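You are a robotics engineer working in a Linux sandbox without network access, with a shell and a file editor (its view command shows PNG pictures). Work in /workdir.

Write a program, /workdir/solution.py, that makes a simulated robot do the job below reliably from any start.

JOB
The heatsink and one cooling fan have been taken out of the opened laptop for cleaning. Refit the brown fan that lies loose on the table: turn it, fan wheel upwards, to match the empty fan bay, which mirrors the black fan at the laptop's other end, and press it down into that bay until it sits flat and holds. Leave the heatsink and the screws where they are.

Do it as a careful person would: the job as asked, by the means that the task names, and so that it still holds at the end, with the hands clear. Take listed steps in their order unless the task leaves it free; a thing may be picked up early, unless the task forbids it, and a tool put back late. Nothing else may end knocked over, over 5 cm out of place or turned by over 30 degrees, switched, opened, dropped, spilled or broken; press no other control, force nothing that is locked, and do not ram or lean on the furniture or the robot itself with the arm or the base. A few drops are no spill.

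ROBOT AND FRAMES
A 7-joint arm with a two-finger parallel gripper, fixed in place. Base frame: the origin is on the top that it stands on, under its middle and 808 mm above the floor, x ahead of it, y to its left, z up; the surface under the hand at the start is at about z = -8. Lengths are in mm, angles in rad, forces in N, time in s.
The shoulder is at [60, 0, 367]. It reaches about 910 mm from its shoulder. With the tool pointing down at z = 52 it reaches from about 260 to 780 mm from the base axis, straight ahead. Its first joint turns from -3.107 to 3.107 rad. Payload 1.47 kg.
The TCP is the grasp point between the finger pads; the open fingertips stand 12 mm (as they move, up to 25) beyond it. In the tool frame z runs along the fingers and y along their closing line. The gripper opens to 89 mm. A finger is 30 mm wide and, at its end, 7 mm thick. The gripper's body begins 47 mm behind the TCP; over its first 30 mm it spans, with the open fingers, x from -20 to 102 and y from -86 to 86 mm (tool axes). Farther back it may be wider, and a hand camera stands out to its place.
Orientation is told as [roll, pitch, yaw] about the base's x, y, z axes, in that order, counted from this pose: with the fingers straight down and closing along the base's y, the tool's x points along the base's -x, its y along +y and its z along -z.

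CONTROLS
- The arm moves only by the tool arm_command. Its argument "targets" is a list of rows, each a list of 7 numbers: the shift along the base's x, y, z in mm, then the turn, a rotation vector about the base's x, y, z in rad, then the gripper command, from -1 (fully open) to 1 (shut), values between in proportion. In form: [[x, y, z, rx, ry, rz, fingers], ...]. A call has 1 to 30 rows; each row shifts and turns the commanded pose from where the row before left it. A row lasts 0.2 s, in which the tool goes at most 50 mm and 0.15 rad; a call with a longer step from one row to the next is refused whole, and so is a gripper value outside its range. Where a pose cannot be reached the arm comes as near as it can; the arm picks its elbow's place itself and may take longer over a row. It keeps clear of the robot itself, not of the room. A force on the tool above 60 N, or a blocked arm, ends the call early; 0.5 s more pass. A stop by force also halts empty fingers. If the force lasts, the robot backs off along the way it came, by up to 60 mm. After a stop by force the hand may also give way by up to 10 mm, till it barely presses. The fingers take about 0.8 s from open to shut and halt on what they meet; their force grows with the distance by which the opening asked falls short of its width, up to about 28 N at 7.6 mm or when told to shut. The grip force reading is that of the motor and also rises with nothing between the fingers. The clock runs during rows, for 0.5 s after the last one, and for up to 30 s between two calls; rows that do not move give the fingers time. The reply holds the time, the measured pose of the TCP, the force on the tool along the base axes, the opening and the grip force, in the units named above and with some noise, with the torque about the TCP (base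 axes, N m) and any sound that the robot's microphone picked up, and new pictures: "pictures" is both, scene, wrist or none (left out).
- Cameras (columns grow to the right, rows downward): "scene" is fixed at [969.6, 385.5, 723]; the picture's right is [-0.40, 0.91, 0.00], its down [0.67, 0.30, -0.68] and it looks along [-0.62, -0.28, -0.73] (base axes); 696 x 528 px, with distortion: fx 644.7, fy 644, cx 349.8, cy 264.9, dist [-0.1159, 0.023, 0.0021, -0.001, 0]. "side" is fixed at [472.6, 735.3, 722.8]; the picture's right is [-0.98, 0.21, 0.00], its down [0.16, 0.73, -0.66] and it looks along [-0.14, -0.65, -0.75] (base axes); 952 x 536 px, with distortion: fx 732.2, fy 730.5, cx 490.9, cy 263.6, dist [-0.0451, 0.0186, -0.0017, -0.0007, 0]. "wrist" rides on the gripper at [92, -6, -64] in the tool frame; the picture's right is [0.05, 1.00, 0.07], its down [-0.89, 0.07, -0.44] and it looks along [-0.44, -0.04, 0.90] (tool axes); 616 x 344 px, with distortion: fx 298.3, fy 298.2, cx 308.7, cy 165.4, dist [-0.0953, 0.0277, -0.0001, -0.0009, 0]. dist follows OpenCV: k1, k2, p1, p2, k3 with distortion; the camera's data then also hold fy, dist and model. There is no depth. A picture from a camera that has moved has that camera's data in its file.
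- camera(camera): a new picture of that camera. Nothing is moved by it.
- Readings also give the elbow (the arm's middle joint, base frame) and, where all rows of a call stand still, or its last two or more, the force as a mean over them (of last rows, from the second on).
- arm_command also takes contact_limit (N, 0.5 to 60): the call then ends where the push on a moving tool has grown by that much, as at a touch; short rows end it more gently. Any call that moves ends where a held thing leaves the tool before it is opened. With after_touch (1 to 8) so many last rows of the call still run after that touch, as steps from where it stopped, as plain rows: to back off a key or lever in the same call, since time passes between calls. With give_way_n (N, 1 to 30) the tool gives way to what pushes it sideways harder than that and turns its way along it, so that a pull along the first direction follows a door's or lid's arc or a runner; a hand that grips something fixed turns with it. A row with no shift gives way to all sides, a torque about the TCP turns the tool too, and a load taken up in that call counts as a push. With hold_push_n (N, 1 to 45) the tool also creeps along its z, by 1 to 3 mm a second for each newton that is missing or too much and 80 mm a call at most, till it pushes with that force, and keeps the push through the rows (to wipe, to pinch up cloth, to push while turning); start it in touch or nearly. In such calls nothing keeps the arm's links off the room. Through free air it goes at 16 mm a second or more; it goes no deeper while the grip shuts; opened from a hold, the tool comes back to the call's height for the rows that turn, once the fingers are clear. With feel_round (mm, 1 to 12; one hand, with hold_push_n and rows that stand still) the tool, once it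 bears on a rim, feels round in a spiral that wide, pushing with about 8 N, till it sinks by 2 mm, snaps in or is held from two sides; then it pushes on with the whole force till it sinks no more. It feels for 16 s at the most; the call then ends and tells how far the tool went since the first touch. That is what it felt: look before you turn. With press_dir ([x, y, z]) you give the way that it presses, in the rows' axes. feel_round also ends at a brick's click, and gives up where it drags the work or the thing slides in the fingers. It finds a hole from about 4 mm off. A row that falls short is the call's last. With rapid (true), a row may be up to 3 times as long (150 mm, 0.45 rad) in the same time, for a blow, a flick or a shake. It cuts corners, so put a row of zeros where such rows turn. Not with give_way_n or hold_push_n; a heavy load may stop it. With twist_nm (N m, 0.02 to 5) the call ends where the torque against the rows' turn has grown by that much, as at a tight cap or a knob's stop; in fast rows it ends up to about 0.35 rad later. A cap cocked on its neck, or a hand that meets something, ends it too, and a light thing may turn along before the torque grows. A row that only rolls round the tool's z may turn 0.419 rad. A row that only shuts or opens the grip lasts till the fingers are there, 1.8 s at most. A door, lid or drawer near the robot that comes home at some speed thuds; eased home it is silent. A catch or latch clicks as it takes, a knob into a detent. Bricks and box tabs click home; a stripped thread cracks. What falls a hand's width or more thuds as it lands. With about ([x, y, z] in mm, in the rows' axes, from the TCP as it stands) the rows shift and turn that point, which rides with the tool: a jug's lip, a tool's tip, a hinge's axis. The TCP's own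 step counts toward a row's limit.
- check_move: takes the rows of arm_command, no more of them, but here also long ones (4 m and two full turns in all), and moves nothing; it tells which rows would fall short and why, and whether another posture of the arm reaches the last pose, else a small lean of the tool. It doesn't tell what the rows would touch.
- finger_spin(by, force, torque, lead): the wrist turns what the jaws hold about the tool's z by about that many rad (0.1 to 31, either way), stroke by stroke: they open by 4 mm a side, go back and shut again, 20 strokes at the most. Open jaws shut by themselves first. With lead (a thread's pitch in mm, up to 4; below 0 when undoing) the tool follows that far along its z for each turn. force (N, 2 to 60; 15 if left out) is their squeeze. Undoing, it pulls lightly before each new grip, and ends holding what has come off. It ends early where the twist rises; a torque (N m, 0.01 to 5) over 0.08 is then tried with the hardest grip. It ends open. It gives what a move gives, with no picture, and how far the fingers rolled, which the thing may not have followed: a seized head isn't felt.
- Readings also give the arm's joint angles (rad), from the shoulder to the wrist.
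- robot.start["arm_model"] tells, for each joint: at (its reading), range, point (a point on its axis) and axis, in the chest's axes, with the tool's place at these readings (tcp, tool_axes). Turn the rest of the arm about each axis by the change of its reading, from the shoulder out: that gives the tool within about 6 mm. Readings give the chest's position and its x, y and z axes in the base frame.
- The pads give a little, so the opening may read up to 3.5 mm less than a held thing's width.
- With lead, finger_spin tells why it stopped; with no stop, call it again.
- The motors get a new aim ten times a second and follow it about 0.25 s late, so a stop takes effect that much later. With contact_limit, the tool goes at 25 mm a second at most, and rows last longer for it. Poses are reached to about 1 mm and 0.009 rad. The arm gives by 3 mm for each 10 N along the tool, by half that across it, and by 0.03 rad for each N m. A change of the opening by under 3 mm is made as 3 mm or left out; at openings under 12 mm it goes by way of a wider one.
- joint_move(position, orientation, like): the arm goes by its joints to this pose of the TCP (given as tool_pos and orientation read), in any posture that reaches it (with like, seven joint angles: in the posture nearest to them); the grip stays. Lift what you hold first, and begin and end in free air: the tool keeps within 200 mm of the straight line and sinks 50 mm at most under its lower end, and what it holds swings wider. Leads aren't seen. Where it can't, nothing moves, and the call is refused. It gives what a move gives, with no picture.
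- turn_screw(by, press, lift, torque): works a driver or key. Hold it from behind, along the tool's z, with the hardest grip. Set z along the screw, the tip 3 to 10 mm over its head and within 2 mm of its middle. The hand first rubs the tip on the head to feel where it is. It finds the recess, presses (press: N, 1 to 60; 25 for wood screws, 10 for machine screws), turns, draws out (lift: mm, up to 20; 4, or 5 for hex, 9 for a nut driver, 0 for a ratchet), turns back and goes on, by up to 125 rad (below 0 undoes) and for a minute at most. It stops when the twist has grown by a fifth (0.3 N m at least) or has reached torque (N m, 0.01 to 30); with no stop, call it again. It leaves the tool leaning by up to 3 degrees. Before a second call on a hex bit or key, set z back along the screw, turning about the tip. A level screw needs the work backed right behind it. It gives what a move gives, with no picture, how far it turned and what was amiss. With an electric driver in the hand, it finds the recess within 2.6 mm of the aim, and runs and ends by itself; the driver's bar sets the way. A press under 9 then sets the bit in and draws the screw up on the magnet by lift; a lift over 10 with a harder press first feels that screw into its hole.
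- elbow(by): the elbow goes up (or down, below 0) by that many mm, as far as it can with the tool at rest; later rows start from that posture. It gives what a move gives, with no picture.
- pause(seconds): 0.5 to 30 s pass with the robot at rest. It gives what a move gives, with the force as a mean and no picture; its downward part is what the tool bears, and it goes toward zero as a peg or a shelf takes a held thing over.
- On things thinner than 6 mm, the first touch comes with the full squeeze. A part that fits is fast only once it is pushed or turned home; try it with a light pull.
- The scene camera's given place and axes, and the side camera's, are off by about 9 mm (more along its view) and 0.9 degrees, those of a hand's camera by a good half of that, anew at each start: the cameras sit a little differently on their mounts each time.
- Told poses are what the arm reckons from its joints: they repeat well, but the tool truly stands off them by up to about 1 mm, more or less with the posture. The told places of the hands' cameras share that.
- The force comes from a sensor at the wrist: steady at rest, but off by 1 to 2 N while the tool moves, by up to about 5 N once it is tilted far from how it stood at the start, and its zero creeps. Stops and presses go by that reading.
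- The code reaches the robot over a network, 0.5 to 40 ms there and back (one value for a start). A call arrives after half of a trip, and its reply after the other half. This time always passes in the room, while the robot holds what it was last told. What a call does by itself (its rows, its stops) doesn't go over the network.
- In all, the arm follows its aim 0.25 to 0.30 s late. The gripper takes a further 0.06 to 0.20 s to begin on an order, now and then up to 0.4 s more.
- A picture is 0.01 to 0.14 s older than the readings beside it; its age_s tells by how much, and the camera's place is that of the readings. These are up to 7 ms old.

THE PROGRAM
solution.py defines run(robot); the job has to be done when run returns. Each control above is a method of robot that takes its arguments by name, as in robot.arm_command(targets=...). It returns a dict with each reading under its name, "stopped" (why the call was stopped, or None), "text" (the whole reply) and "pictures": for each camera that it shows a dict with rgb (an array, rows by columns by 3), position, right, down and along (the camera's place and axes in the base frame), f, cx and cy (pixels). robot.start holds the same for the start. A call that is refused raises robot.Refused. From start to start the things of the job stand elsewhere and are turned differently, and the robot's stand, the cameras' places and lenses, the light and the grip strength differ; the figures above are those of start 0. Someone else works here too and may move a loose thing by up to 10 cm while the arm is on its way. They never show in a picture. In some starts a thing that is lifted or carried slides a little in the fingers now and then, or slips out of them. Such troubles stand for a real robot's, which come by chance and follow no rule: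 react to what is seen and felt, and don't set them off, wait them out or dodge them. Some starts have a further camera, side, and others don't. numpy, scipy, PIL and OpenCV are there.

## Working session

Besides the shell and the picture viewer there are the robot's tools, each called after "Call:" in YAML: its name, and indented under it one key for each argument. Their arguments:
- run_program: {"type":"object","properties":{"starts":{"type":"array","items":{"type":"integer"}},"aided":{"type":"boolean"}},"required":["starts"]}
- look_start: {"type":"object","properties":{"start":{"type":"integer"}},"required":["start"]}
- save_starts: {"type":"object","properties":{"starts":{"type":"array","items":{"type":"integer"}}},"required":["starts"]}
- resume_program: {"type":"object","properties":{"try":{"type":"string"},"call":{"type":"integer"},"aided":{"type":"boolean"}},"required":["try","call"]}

Start 0 reads:
clock: 0.0
tool_pos: [343.4, 360.2, 253.3]
orientation: [0.0, 0.0, 0.0]
ft_force: [0.0, 0.0, 0.0]
moment: [0.0, 0.0, 0.0]
opening: 88.7
gripper_force: 0.1
joint angles: [0.803, 0.054, 0.103, 2.203, -0.007, 0.887, -2.231]
elbow: [102.9, 52.9, 657.1]
chest position: [-0.2, -0.0, 367.1]
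chest axes: [[1.0, -0.0003, 0.0], [0.0003, 1.0, 0.0], [0.0, 0.0, 1.0]]
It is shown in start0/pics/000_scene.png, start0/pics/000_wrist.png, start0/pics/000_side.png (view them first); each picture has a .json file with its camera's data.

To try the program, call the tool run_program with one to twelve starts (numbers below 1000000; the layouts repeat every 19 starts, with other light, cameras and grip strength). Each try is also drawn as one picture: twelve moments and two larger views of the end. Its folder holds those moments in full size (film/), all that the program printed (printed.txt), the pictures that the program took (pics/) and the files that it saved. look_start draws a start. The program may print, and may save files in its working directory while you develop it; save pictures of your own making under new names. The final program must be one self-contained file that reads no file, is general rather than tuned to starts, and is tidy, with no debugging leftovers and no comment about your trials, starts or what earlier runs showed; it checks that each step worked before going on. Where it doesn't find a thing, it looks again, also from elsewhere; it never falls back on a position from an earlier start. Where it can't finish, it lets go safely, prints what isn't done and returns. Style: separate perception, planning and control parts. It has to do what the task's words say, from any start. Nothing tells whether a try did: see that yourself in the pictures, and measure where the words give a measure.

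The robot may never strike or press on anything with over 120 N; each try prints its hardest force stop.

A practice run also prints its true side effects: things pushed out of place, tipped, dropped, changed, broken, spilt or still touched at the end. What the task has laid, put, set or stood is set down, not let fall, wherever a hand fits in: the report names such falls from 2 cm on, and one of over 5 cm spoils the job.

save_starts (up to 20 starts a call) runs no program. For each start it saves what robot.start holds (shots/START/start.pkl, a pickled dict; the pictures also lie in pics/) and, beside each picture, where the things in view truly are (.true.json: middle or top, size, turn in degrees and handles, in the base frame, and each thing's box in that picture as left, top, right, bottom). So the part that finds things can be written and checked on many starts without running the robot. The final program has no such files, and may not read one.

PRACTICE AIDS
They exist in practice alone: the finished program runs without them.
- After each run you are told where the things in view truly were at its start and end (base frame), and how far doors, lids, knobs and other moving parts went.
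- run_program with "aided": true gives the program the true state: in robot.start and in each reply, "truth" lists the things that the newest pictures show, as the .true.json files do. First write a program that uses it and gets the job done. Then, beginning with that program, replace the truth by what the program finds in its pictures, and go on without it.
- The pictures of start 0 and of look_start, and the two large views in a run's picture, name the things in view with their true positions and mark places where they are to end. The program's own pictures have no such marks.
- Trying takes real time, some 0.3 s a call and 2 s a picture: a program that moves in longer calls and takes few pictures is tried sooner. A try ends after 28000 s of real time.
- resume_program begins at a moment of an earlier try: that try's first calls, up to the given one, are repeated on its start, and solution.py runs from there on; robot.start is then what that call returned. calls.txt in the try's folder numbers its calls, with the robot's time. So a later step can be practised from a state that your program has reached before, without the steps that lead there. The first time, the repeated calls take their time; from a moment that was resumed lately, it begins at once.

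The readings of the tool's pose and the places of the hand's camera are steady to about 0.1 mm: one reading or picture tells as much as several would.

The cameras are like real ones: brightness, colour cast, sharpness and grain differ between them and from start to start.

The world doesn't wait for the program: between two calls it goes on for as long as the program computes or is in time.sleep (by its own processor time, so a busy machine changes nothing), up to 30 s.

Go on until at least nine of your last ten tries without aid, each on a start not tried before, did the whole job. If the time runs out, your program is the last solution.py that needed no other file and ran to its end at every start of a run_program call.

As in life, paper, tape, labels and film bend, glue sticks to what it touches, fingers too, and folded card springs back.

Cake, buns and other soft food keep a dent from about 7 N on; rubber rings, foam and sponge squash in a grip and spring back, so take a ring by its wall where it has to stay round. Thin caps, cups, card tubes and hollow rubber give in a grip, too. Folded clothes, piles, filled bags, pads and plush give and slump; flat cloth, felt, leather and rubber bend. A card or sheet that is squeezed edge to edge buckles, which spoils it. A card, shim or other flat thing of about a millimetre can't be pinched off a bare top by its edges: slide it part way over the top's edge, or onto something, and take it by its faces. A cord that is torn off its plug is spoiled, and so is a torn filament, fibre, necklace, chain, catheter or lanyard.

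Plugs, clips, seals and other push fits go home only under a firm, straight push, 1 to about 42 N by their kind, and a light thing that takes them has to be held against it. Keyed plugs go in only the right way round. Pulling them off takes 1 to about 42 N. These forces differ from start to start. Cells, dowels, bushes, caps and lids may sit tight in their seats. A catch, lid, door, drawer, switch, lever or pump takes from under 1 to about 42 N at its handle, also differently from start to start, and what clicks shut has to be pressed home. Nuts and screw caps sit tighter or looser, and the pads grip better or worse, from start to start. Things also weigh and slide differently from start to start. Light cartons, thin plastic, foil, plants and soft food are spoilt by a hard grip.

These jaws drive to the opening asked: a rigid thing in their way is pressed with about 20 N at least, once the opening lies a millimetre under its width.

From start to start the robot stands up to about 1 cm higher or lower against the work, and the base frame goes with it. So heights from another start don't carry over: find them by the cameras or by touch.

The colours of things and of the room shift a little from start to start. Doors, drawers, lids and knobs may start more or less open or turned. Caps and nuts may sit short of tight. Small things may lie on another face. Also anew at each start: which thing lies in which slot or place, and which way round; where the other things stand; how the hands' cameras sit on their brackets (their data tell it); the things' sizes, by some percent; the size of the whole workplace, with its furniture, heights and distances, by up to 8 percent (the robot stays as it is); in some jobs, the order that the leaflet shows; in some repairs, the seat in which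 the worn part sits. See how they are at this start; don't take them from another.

```bash
cd /workdir && ls -laR . | head -50 && cat start0/pics/*.json; nproc; python3 -c "import cv2,sys,scipy,numpy; print(cv2.__version__, sys.version, scipy.__version__, numpy.__version__)"
```

```text
.:
total 16
drwxr-xr-x  4 agent agent 4096 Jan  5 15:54 .
drwxr-xr-x 22 root  root  4096 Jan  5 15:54 ..
drwxr-xr-x  2 agent agent 4096 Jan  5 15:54 pics
drwxr-xr-x  3 agent agent 4096 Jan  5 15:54 start0

./pics:
total 8
drwxr-xr-x 2 agent agent 4096 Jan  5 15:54 .
drwxr-xr-x 4 agent agent 4096 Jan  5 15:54 ..

./start0:
total 12
drwxr-xr-x 3 agent agent 4096 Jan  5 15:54 .
drwxr-xr-x 4 agent agent 4096 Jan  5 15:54 ..
drwxr-xr-x 2 agent agent 4096 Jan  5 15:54 pics

./start0/pics:
total 1532
drwxr-xr-x 2 agent agent   4096 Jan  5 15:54 .
drwxr-xr-x 3 agent agent   4096 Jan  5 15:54 ..
-rw-r--r-- 1 agent agent    271 Jan  1  1970 000_scene.json
-rw-r--r-- 1 agent agent 565868 Jan  1  1970 000_scene.png
-rw-r--r-- 1 agent agent    275 Jan  1  1970 000_side.json
-rw-r--r-- 1 agent agent 647226 Jan  1  1970 000_side.png
-rw-r--r-- 1 agent agent    275 Jan  1  1970 000_wrist.json
-rw-r--r-- 1 agent agent 325877 Jan  1  1970 000_wrist.png
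{"position": [969.6, 385.5, 723.0], "right": [-0.4049, 0.9144, 0.0], "down": [0.6703, 0.2968, -0.6802], "along": [-0.6219, -0.2754, -0.733], "f": 644.7, "cx": 349.8, "cy": 264.9, "fy": 644.0, "dist": [-0.1159, 0.023, 0.0021, -0.001, 0], "model": "radial", "age_s": 0.099}{"position": [472.6, 735.3, 722.8], "right": [-0.9782, 0.2075, 0.0], "down": [0.1556, 0.7339, -0.6611], "along": [-0.1372, -0.6468, -0.7503], "f": 732.2, "cx": 490.9, "cy": 263.6, "fy": 730.5, "dist": [-0.0451, 0.0186, -0.0017, -0.0007, 0], "model": "radial", "age_s": 0.086}{"position": [252.1, 355.7, 315.8], "right": [-0.0493, 0.9964, -0.07], "down": [0.8952, 0.0751, 0.4394], "along": [0.4431, -0.0409, -0.8956], "f": 298.3, "cx": 308.7, "cy": 165.4, "fy": 298.2, "dist": [-0.0953, 0.0277, -0.0001, -0.0009, 0], "model": "radial", "age_s": 0.087}2
4.12.0 3.13.15 (main, Aug  5 2026, 12:25:43) [GCC 15.3.0] 1.16.1 2.3.5
```

View /workdir/start0/pics/000_scene.png

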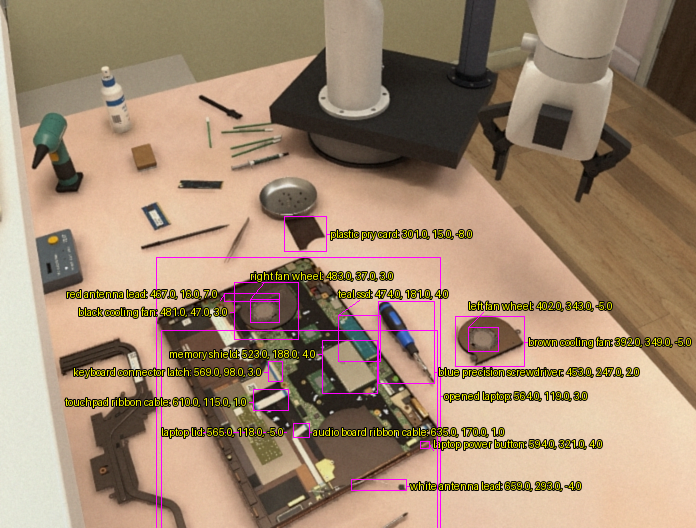

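View /workdir/start0/pics/000_wrist.png

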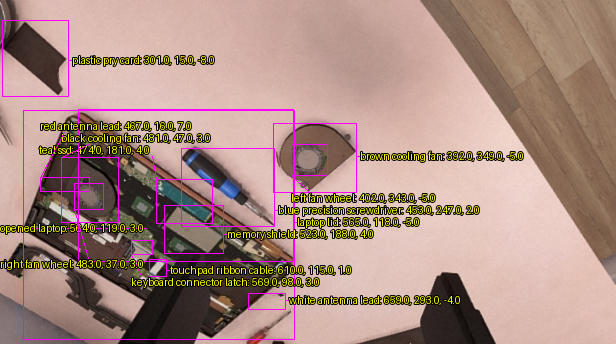

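View /workdir/start0/pics/000_side.png

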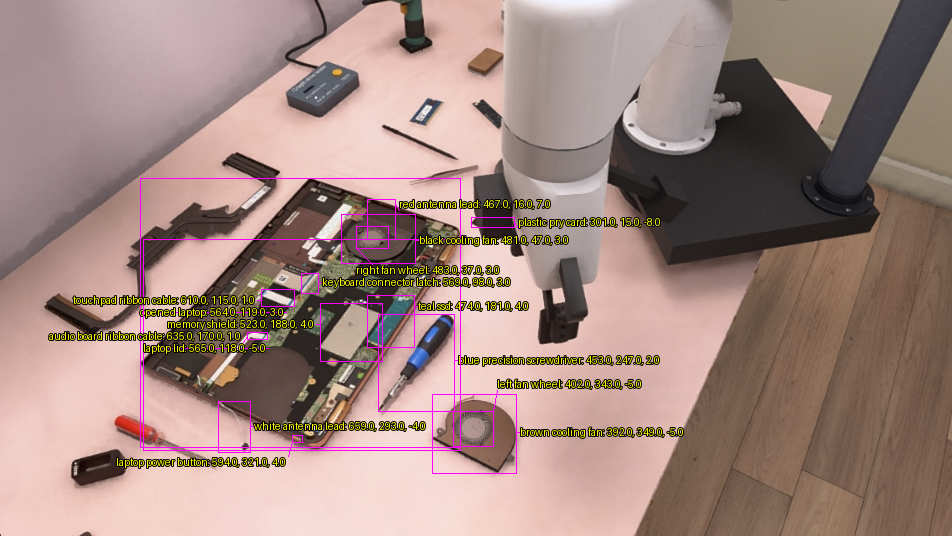

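Call:
save_starts:
  starts: [0,1,2,3,4,5,6,7,8,9,10,11,12,13,14,15,16,17,18]

```text
shots/0: start.pkl, pics/000_scene.true.json, pics/000_wrist.true.json, pics/000_side.true.json
shots/1: start.pkl, pics/000_scene.true.json, pics/000_wrist.true.json, pics/000_side.true.json
shots/2: start.pkl, pics/000_scene.true.json, pics/000_wrist.true.json, pics/000_side.true.json
shots/3: start.pkl, pics/000_scene.true.json, pics/000_wrist.true.json, pics/000_side.true.json
shots/4: start.pkl, pics/000_scene.true.json, pics/000_wrist.true.json, pics/000_side.true.json
shots/5: start.pkl, pics/000_scene.true.json, pics/000_wrist.true.json, pics/000_side.true.json
shots/6: start.pkl, pics/000_scene.true.json, pics/000_wrist.true.json, pics/000_side.true.json
shots/7: start.pkl, pics/000_scene.true.json, pics/000_wrist.true.json, pics/000_side.true.json
shots/8: start.pkl, pics/000_scene.true.json, pics/000_wrist.true.json, pics/000_side.true.json
shots/9: start.pkl, pics/000_scene.true.json, pics/000_wrist.true.json, pics/000_side.true.json
shots/10: start.pkl, pics/000_scene.true.json, pics/000_wrist.true.json, pics/000_side.true.json
shots/11: start.pkl, pics/000_scene.true.json, pics/000_wrist.true.json, pics/000_side.true.json
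shots/12: start.pkl, pics/000_scene.true.json, pics/000_wrist.true.json, pics/000_side.true.json
shots/13: start.pkl, pics/000_scene.true.json, pics/000_wrist.true.json, pics/000_side.true.json
shots/14: start.pkl, pics/000_scene.true.json, pics/000_wrist.true.json, pics/000_side.true.json
shots/15: start.pkl, pics/000_scene.true.json, pics/000_wrist.true.json, pics/000_side.true.json
shots/16: start.pkl, pics/000_scene.true.json, pics/000_wrist.true.json, pics/000_side.true.json
shots/17: start.pkl, pics/000_scene.true.json, pics/000_wrist.true.json, pics/000_side.true.json
shots/18: start.pkl, pics/000_scene.true.json, pics/000_wrist.true.json, pics/000_side.true.json
```

```bash
cd /workdir && ls shots/0 shots/0/pics && cat shots/0/pics/000_side.true.json; python3 -c "
import pickle
d=pickle.load(open('shots/0/start.pkl','rb'))
for k,v in d.items():
    if k=='pictures':
        for c,p in v.items(): print(c,{a:(b if a!='rgb' else b.shape) for a,b in p.items()})
    else: print(k,v)
"
```

```text
shots/0:
pics
start.pkl

shots/0/pics:
000_scene.json
000_scene.png
000_scene.true.json
000_side.json
000_side.png
000_side.true.json
000_wrist.json
000_wrist.png
000_wrist.true.json
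{"time_s": 0.0, "things": [{"name": "opened laptop", "centre": [564.0, 119.0, 3.0], "size": [359.0, 253.0, 10.0], "yaw": -126.0, "tilt": 0, "foot_top_z": [-2.0, 8.0], "box": [140, 178, 460, 447]}, {"name": "brown cooling fan", "centre": [392.0, 349.0, -5.0], "size": [71.0, 91.0, 6.0], "yaw": -132.0, "tilt": 0, "foot_top_z": [-8.0, -2.0], "box": [432, 394, 516, 473]}, {"name": "left fan wheel", "centre": [402.0, 343.0, -5.0], "moves": "turns", "axis": [0.0, 0.0, 1.0], "pivot": [402.0, 343.0, -6.0], "now": 0.0, "shut_open": [0.0, 360.0], "box": [453, 411, 493, 446]}, {"name": "blue precision screwdriver", "centre": [453.0, 247.0, 2.0], "size": [25.0, 21.0, 150.0], "yaw": -42.0, "tilt": 90, "foot_top_z": [-8.0, 13.0], "box": [378, 314, 454, 411]}, {"name": "teal ssd", "centre": [474.0, 181.0, 4.0], "size": [80.0, 22.0, 2.0], "yaw": -126.0, "tilt": 0, "foot_top_z": [3.0, 5.0], "box": [367, 295, 414, 347]}, {"name": "memory shield", "centre": [523.0, 188.0, 4.0], "size": [74.0, 43.0, 4.0], "yaw": -126.0, "tilt": 0, "foot_top_z": [2.0, 6.0], "box": [320, 303, 382, 361]}, {"name": "laptop power button", "centre": [594.0, 321.0, 4.0], "moves": "slides", "axis": [-0.59, -0.8, 0.0], "now": -0.0, "shut_open": [0.0, 1.0], "box": [292, 435, 302, 442]}, {"name": "white antenna lead", "centre": [659.0, 293.0, -4.0], "handles": [[656.0, 295.0, -6.0]], "moves": "turns", "axis": [0.89, 0.45, 0.0], "pivot": [680.0, 254.0, 7.0], "now": 0.0, "shut_open": [0.0, 150.0], "box": [218, 401, 250, 452]}, {"name": "laptop lid", "centre": [565.0, 118.0, -5.0], "handles": [[665.0, 44.0, -5.0]], "moves": "turns", "axis": [0.59, 0.8, 0.0], "pivot": [465.0, 192.0, -2.0], "now": -0.0, "shut_open": [0.0, 135.0], "box": [143, 239, 460, 450]}, {"name": "black cooling fan", "centre": [481.0, 47.0, 3.0], "size":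 [81.0, 86.0, 6.0], "yaw": -126.0, "tilt": 0, "foot_top_z": [0.0, 6.0], "box": [341, 214, 415, 263]}, {"name": "keyboard connector latch", "centre": [569.0, 98.0, 3.0], "handles": [[570.0, 98.0, 4.0]], "moves": "turns", "axis": [-0.59, -0.8, 0.0], "pivot": [568.0, 99.0, 3.0], "now": -0.0, "shut_open": [0.0, 90.0], "box": [301, 273, 318, 293]}, {"name": "audio board ribbon cable", "centre": [635.0, 170.0, 1.0], "handles": [[630.0, 173.0, 3.0]], "moves": "turns", "axis": [0.59, 0.8, 0.0], "pivot": [644.0, 164.0, 1.0], "now": -0.0, "shut_open": [0.0, 50.0], "box": [247, 332, 267, 339]}, {"name": "right fan wheel", "centre": [483.0, 37.0, 3.0], "moves": "turns", "axis": [0.0, 0.0, -1.0], "pivot": [483.0, 37.0, 3.0], "now": -0.0, "shut_open": [0.0, 360.0], "box": [356, 226, 388, 248]}, {"name": "plastic pry card", "centre": [301.0, 15.0, -8.0], "size": [77.0, 57.0, 1.0], "yaw": -141.0, "tilt": 0, "foot_top_z": [-8.0, -7.0], "box": [471, 217, 514, 227]}, {"name": "red antenna lead", "centre": [467.0, 16.0, 7.0], "handles": [[470.0, 27.0, 7.0]], "moves": "turns", "axis": [0.96, 0.28, 0.0], "pivot": [480.0, -37.0, 8.0], "now": -0.0, "shut_open": [0.0, 150.0], "box": [367, 199, 395, 239]}, {"name": "touchpad ribbon cable", "centre": [610.0, 115.0, 1.0], "handles": [[595.0, 125.0, 3.0]], "moves": "turns", "axis": [0.59, 0.8, 0.0], "pivot": [629.0, 100.0, 1.0], "now": -0.0, "shut_open": [0.0, 50.0], "box": [261, 289, 294, 306]}]}stopped None
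text clock: 0.0
tool_pos: [343.4, 360.2, 253.3]
orientation: [0.0, 0.0, 0.0]
ft_force: [0.0, 0.0, 0.0]
moment: [0.0, 0.0, 0.0]
opening: 88.7
gripper_force: 0.1
joint angles: [0.803, 0.054, 0.103, 2.203, -0.007, 0.887, -2.231]
elbow: [102.9, 52.9, 657.1]
chest position: [-0.2, -0.0, 367.1]
chest axes: [[1.0, -0.0003, 0.0], [0.0003, 1.0, 0.0], [0.0, 0.0, 1.0]]
clock 0.0
tool_pos [343.4, 360.2, 253.3]
orientation [0.0, 0.0, 0.0]
ft_force [0.0, 0.0, 0.0]
moment [0.0, 0.0, 0.0]
opening 88.7
gripper_force 0.1
joint angles [0.803, 0.054, 0.103, 2.203, -0.007, 0.887, -2.231]
elbow [102.9, 52.9, 657.1]
chest position [-0.2, -0.0, 367.1]
chest axes [[1.0, -0.0003, 0.0], [0.0003, 1.0, 0.0], [0.0, 0.0, 1.0]]
scene {'position': array([969.6, 385.5, 723. ]), 'right': array([-0.4049,  0.9144,  0.    ]), 'down': array([ 0.6703,  0.2968, -0.6802]), 'along': array([-0.6219, -0.2754, -0.733 ]), 'f': 644.7, 'cx': 349.8, 'cy': 264.9, 'fy': 644.0, 'dist': array([-0.1159,  0.023 ,  0.0021, -0.001 ,  0.    ]), 'model': 'radial', 'age_s': 0.099, 'rgb': (528, 696, 3)}
wrist {'position': array([252.1, 355.7, 315.8]), 'right': array([-0.0493,  0.9964, -0.07  ]), 'down': array([0.8952, 0.0751, 0.4394]), 'along': array([ 0.4431, -0.0409, -0.8956]), 'f': 298.3, 'cx': 308.7, 'cy': 165.4, 'fy': 298.2, 'dist': array([-0.0953,  0.0277, -0.0001, -0.0009,  0.    ]), 'model': 'radial', 'age_s': 0.087, 'rgb': (344, 616, 3)}
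side {'position': array([472.6, 735.3, 722.8]), 'right': array([-0.9782,  0.2075,  0.    ]), 'down': array([ 0.1556,  0.7339, -0.6611]), 'along': array([-0.1372, -0.6468, -0.7503]), 'f': 732.2, 'cx': 490.9, 'cy': 263.6, 'fy': 730.5, 'dist': array([-0.0451,  0.0186, -0.0017, -0.0007,  0.    ]), 'model': 'radial', 'age_s': 0.086, 'rgb': (536, 952, 3)}
arm_model {'at': [0.8025, 0.05393, 0.1035, 2.20208, -0.00768, 0.8861, -2.23036], 'range': [[-3.05433, 3.05433], [-2.02458, 2.05949], [-3.05433, 3.05433], [-0.05236, 3.15905], [-3.05433, 3.05433], [-1.65806, 3.10669], [-3.05433, 3.05433]], 'point': [[60.0, 0.0, 0.0], [60.0, 0.0, 0.0], [71.0, 11.4, 292.6], [103.3, 52.6, 289.8], [296.5, 300.5, 133.1], [296.5, 300.5, 133.1], [343.2, 360.5, 36.1]], 'axis': [[0.0, 0.0, 1.0], [-0.7191, 0.6949, 0.0], [0.0375, 0.0388, 0.9985], [-0.787, 0.617, 0.0056], [0.4751, 0.6117, -0.6326], [-0.79, 0.6132, -0.0004], [0.0001, -0.0004, -1.0]], 'slides': [False, False, False, False, False, False, False], 'tcp': [343.2, 360.4, -113.7], 'tool_axes': [[-1.0, 0.0005, -0.0001], [0.0005, 1.0, -0.0004], [0.0001, -0.0004, -1.0]]}
```

```bash
cd /workdir && cat > lst.py <<'E'
import json,pickle,glob,sys
for s in sorted(int(p.split('/')[1]) for p in glob.glob('shots/*')):
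    d=pickle.load(open(f'shots/{s}/start.pkl','rb'))
    T={}
    for f in glob.glob(f'shots/{s}/pics/*.true.json'):
        for t in json.load(open(f))['things']: T[t['name']]=t
    print(s,d['tool_pos'],d['orientation'],list(d['pictures']), [d['pictures'][c]['rgb'].shape[:2] for c in d['pictures']], d['pictures']['wrist']['f'])
    for n in ['opened laptop','brown cooling fan','left fan wheel','black cooling fan','right fan wheel']:
        t=T.get(n)
        if t: print('   ',n,t['centre'],t.get('size'),t.get('yaw'),t.get('tilt'),t.get('foot_top_z'),t.get('axis'))
        else: print('   ',n,None)
E
python3 lst.py
python3 -c "
import cv2,numpy as np
for cam,cols in (('scene',3),('wrist',3)):
  for part,ss in enumerate([range(0,9),range(9,19)]):
    ims=[cv2.resize(cv2.imread(f'shots/{s}/pics/000_{cam}.png'),(640,480) if cam=='scene' else (640,360)) for s in ss]
    while len(ims)%cols: ims.append(ims[0]*0)
    cv2.imwrite(f'pics/m_{cam}{part}.png',np.vstack([np.hstack(ims[i:i+cols]) for i in range(0,len(ims),cols)]))
"
```

```text
0 [343.4, 360.2, 253.3] [0.0, 0.0, 0.0] ['scene', 'wrist', 'side'] [(528, 696), (344, 616), (536, 952)] 298.3
    opened laptop [564.0, 119.0, 3.0] [359.0, 253.0, 10.0] -126.0 0 [-2.0, 8.0] None
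    brown cooling fan [392.0, 349.0, -5.0] [71.0, 91.0, 6.0] -132.0 0 [-8.0, -2.0] None
    left fan wheel [402.0, 343.0, -5.0] None None None None [0.0, 0.0, 1.0]
    black cooling fan [481.0, 47.0, 3.0] [81.0, 86.0, 6.0] -126.0 0 [0.0, 6.0] None
    right fan wheel [483.0, 37.0, 3.0] None None None None [0.0, 0.0, -1.0]
1 [277.7, 308.3, 257.2] [0.0, 0.0, 0.0] ['scene', 'wrist', 'side'] [(528, 696), (344, 616), (536, 952)] 320.9
    opened laptop [535.0, 124.0, 6.0] [359.0, 253.0, 10.0] -136.0 0 [2.0, 11.0] None
    brown cooling fan [367.0, 338.0, -2.0] [71.0, 91.0, 6.0] -133.0 0 [-5.0, 1.0] None
    left fan wheel [378.0, 332.0, -2.0] None None None None [0.0, 0.0, 1.0]
    black cooling fan [440.0, 67.0, 6.0] [81.0, 86.0, 6.0] -136.0 0 [3.0, 9.0] None
    right fan wheel [441.0, 57.0, 6.0] None None None None [0.0, 0.0, -1.0]
2 [371.4, 222.9, 235.4] [0.0, -0.002, 0.0] ['scene', 'wrist', 'side'] [(528, 696), (344, 616), (536, 952)] 281.9
    opened laptop [483.0, 366.0, 5.0] [359.0, 253.0, 10.0] 8.0 0 [1.0, 10.0] None
    brown cooling fan [454.0, 96.0, -3.0] [71.0, 91.0, 6.0] 5.0 0 [-6.0, 0.0] None
    left fan wheel [450.0, 108.0, -3.0] None None None None [0.0, 0.0, 1.0]
    black cooling fan None
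    right fan wheel None
3 [373.2, 381.5, 231.9] [0.0, 0.0, 0.0] ['scene', 'wrist', 'side'] [(528, 696), (344, 616), (536, 952)] 258.5
    opened laptop [572.0, 205.0, 4.0] [359.0, 253.0, 10.0] -130.0 0 [-1.0, 9.0] None
    brown cooling fan [407.0, 413.0, -4.0] [71.0, 91.0, 6.0] -132.0 0 [-7.0, -1.0] None
    left fan wheel [418.0, 407.0, -4.0] None None None None [0.0, 0.0, 1.0]
    black cooling fan [485.0, 137.0, 4.0] [81.0, 86.0, 6.0] -130.0 0 [1.0, 7.0] None
    right fan wheel [487.0, 127.0, 4.0] None None None None [0.0, 0.0, -1.0]
4 [265.3, 338.4, 218.2] [0.0, 0.0, -0.002] ['scene', 'wrist', 'side'] [(528, 696), (344, 616), (536, 952)] 304.7
    opened laptop [535.0, 151.0, 3.0] [359.0, 253.0, 10.0] -128.0 0 [-2.0, 8.0] None
    brown cooling fan [356.0, 353.0, -5.0] [71.0, 91.0, 6.0] -129.0 0 [-8.0, -2.0] None
    left fan wheel [367.0, 347.0, -5.0] None None None None [0.0, 0.0, 1.0]
    black cooling fan [450.0, 81.0, 3.0] [81.0, 86.0, 6.0] -128.0 0 [0.0, 6.0] None
    right fan wheel [452.0, 71.0, 3.0] None None None None [0.0, 0.0, -1.0]
5 [148.6, 398.6, 267.3] [0.0, 0.0, 0.0] ['scene', 'wrist', 'side'] [(528, 696), (344, 616), (536, 952)] 323.3
    opened laptop [584.0, 134.0, 11.0] [359.0, 253.0, 10.0] -132.0 0 [6.0, 16.0] None
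    brown cooling fan [419.0, 339.0, 2.0] [71.0, 91.0, 6.0] -132.0 0 [-1.0, 5.0] None
    left fan wheel [430.0, 333.0, 2.0] None None None None [0.0, 0.0, 1.0]
    black cooling fan None
    right fan wheel None
6 [298.5, 330.2, 279.8] [0.002, 0.0, 0.0] ['scene', 'wrist', 'side'] [(528, 696), (344, 616), (536, 952)] 311.9
    opened laptop [564.0, 93.0, 7.0] [359.0, 253.0, 10.0] -136.0 0 [2.0, 12.0] None
    brown cooling fan [429.0, 333.0, -2.0] [71.0, 91.0, 6.0] -140.0 0 [-5.0, 1.0] None
    left fan wheel [439.0, 326.0, -2.0] None None None None [0.0, 0.0, 1.0]
    black cooling fan [470.0, 37.0, 6.0] [81.0, 86.0, 6.0] -136.0 0 [3.0, 9.0] None
    right fan wheel [470.0, 26.0, 6.0] None None None None [0.0, 0.0, -1.0]
7 [474.6, 244.7, 245.2] [0.0, 0.0, 0.0] ['scene', 'wrist', 'side'] [(528, 696), (344, 616), (536, 952)] 259.8
    opened laptop [593.0, 113.0, 5.0] [359.0, 253.0, 10.0] -130.0 0 [0.0, 10.0] None
    brown cooling fan [463.0, 348.0, -3.0] [71.0, 91.0, 6.0] -141.0 0 [-6.0, 0.0] None
    left fan wheel [472.0, 341.0, -3.0] None None None None [0.0, 0.0, 1.0]
    black cooling fan [505.0, 45.0, 5.0] [81.0, 86.0, 6.0] -130.0 0 [2.0, 8.0] None
    right fan wheel [507.0, 35.0, 5.0] None None None None [0.0, 0.0, -1.0]
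8 [150.2, 494.5, 253.8] [0.0, 0.0, 0.0] ['scene', 'wrist', 'side'] [(528, 696), (344, 616), (536, 952)] 334.3
    opened laptop [334.0, 640.0, 4.0] [359.0, 253.0, 10.0] -93.0 0 [-1.0, 9.0] None
    brown cooling fan [80.0, 707.0, -5.0] [71.0, 91.0, 6.0] -95.0 0 [-8.0, -2.0] None
    left fan wheel [92.0, 708.0, -5.0] None None None None [0.0, 0.0, 1.0]
    black cooling fan [305.0, 534.0, 4.0] [81.0, 86.0, 6.0] -93.0 0 [1.0, 7.0] None
    right fan wheel [313.0, 527.0, 4.0] None None None None [0.0, 0.0, -1.0]
9 [219.3, 393.8, 230.0] [-0.002, 0.0, 0.002] ['scene', 'wrist', 'side'] [(528, 696), (344, 616), (536, 952)] 286.3
    opened laptop [271.0, 585.0, 6.0] [359.0, 253.0, 10.0] -91.0 0 [1.0, 11.0] None
    brown cooling fan None
    left fan wheel None
    black cooling fan [246.0, 478.0, 6.0] [81.0, 86.0, 6.0] -91.0 0 [3.0, 9.0] None
    right fan wheel [254.0, 471.0, 6.0] None None None None [0.0, 0.0, -1.0]
10 [510.0, -158.1, 215.5] [0.0, 0.0, -0.002] ['scene', 'wrist', 'side'] [(528, 696), (344, 616), (536, 952)] 286.2
    opened laptop [474.0, 61.0, 7.0] [359.0, 253.0, 10.0] -136.0 1 [1.0, 13.0] None
    brown cooling fan None
    left fan wheel None
    black cooling fan None
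    right fan wheel [381.0, -7.0, 6.0] None None None None [0.01, -0.01, -1.0]
11 [533.5, -22.6, 217.4] [-0.002, 0.0, -0.004] ['scene', 'wrist', 'side'] [(528, 696), (344, 616), (536, 952)] 284.6
    opened laptop [474.0, 114.0, 6.0] [359.0, 253.0, 10.0] -133.0 0 [1.0, 11.0] None
    brown cooling fan None
    left fan wheel None
    black cooling fan [382.0, 52.0, 6.0] [81.0, 86.0, 6.0] -133.0 0 [3.0, 9.0] None
    right fan wheel [384.0, 42.0, 6.0] None None None None [0.0, 0.0, -1.0]
12 [518.2, 129.1, 201.6] [0.001, 0.0, 0.0] ['scene', 'wrist', 'side'] [(528, 696), (344, 616), (536, 952)] 279.7
    opened laptop [601.0, 142.0, 5.0] [359.0, 253.0, 10.0] -130.0 0 [0.0, 10.0] None
    brown cooling fan None
    left fan wheel None
    black cooling fan [513.0, 76.0, 5.0] [81.0, 86.0, 6.0] -130.0 0 [2.0, 8.0] None
    right fan wheel [515.0, 65.0, 5.0] None None None None [0.0, 0.0, -1.0]
13 [517.4, -132.5, 197.4] [0.0, -0.002, 0.0] ['scene', 'wrist', 'side'] [(528, 696), (344, 616), (536, 952)] 302.5
    opened laptop [394.0, 337.0, 8.0] [359.0, 253.0, 10.0] 6.0 0 [3.0, 13.0] None
    brown cooling fan [372.0, 73.0, -1.0] [71.0, 91.0, 6.0] 4.0 0 [-4.0, 2.0] None
    left fan wheel [369.0, 85.0, -1.0] None None None None [0.0, 0.0, 1.0]
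    black cooling fan None
    right fan wheel None
14 [488.2, 216.8, 240.5] [0.0, 0.0, 0.002] ['scene', 'wrist', 'side'] [(528, 696), (344, 616), (536, 952)] 344.1
    opened laptop [542.0, 104.0, 8.0] [359.0, 253.0, 10.0] -135.0 0 [3.0, 13.0] None
    brown cooling fan [393.0, 323.0, -1.0] [71.0, 91.0, 6.0] -135.0 0 [-3.0, 2.0] None
    left fan wheel [404.0, 316.0, 0.0] None None None None [0.0, 0.0, 1.0]
    black cooling fan None
    right fan wheel None
15 [358.3, 249.4, 256.0] [0.0, 0.0, 0.0] ['scene', 'wrist', 'side'] [(528, 696), (344, 616), (536, 952)] 296.7
    opened laptop [607.0, 124.0, 6.0] [359.0, 253.0, 10.0] -139.0 0 [1.0, 11.0] None
    brown cooling fan [464.0, 362.0, -2.0] [71.0, 91.0, 6.0] -139.0 0 [-5.0, 1.0] None
    left fan wheel [474.0, 355.0, -2.0] None None None None [0.0, 0.0, 1.0]
    black cooling fan [510.0, 72.0, 6.0] [81.0, 86.0, 6.0] -139.0 0 [3.0, 9.0] None
    right fan wheel [511.0, 61.0, 6.0] None None None None [0.0, 0.0, -1.0]
16 [452.1, 262.7, 234.7] [0.0, 0.0, 0.0] ['scene', 'wrist', 'side'] [(528, 696), (344, 616), (536, 952)] 297.5
    opened laptop [445.0, 117.0, 11.0] [359.0, 253.0, 10.0] -122.0 0 [6.0, 16.0] None
    brown cooling fan None
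    left fan wheel [270.0, 306.0, 2.0] None None None None [0.0, 0.0, 1.0]
    black cooling fan None
    right fan wheel None
17 [330.7, 311.6, 260.6] [0.0, 0.002, -0.002] ['scene', 'wrist', 'side'] [(528, 696), (344, 616), (536, 952)] 308.3
    opened laptop [570.0, 105.0, 4.0] [359.0, 253.0, 10.0] -134.0 0 [-1.0, 9.0] None
    brown cooling fan [414.0, 318.0, -4.0] [71.0, 91.0, 6.0] -134.0 0 [-7.0, -1.0] None
    left fan wheel [425.0, 312.0, -4.0] None None None None [0.0, 0.0, 1.0]
    black cooling fan [478.0, 44.0, 4.0] [81.0, 86.0, 6.0] -134.0 0 [1.0, 7.0] None
    right fan wheel [479.0, 33.0, 4.0] None None None None [0.0, 0.0, -1.0]
18 [473.2, 237.4, 230.3] [-0.002, 0.002, 0.0] ['scene', 'wrist', 'side'] [(528, 696), (344, 616), (536, 952)] 292.8
    opened laptop [505.0, 279.0, 5.0] [359.0, 253.0, 10.0] -2.0 0 [0.0, 10.0] None
    brown cooling fan None
    left fan wheel None
    black cooling fan [612.0, 250.0, 5.0] [81.0, 86.0, 6.0] -2.0 0 [2.0, 8.0] None
    right fan wheel None
```

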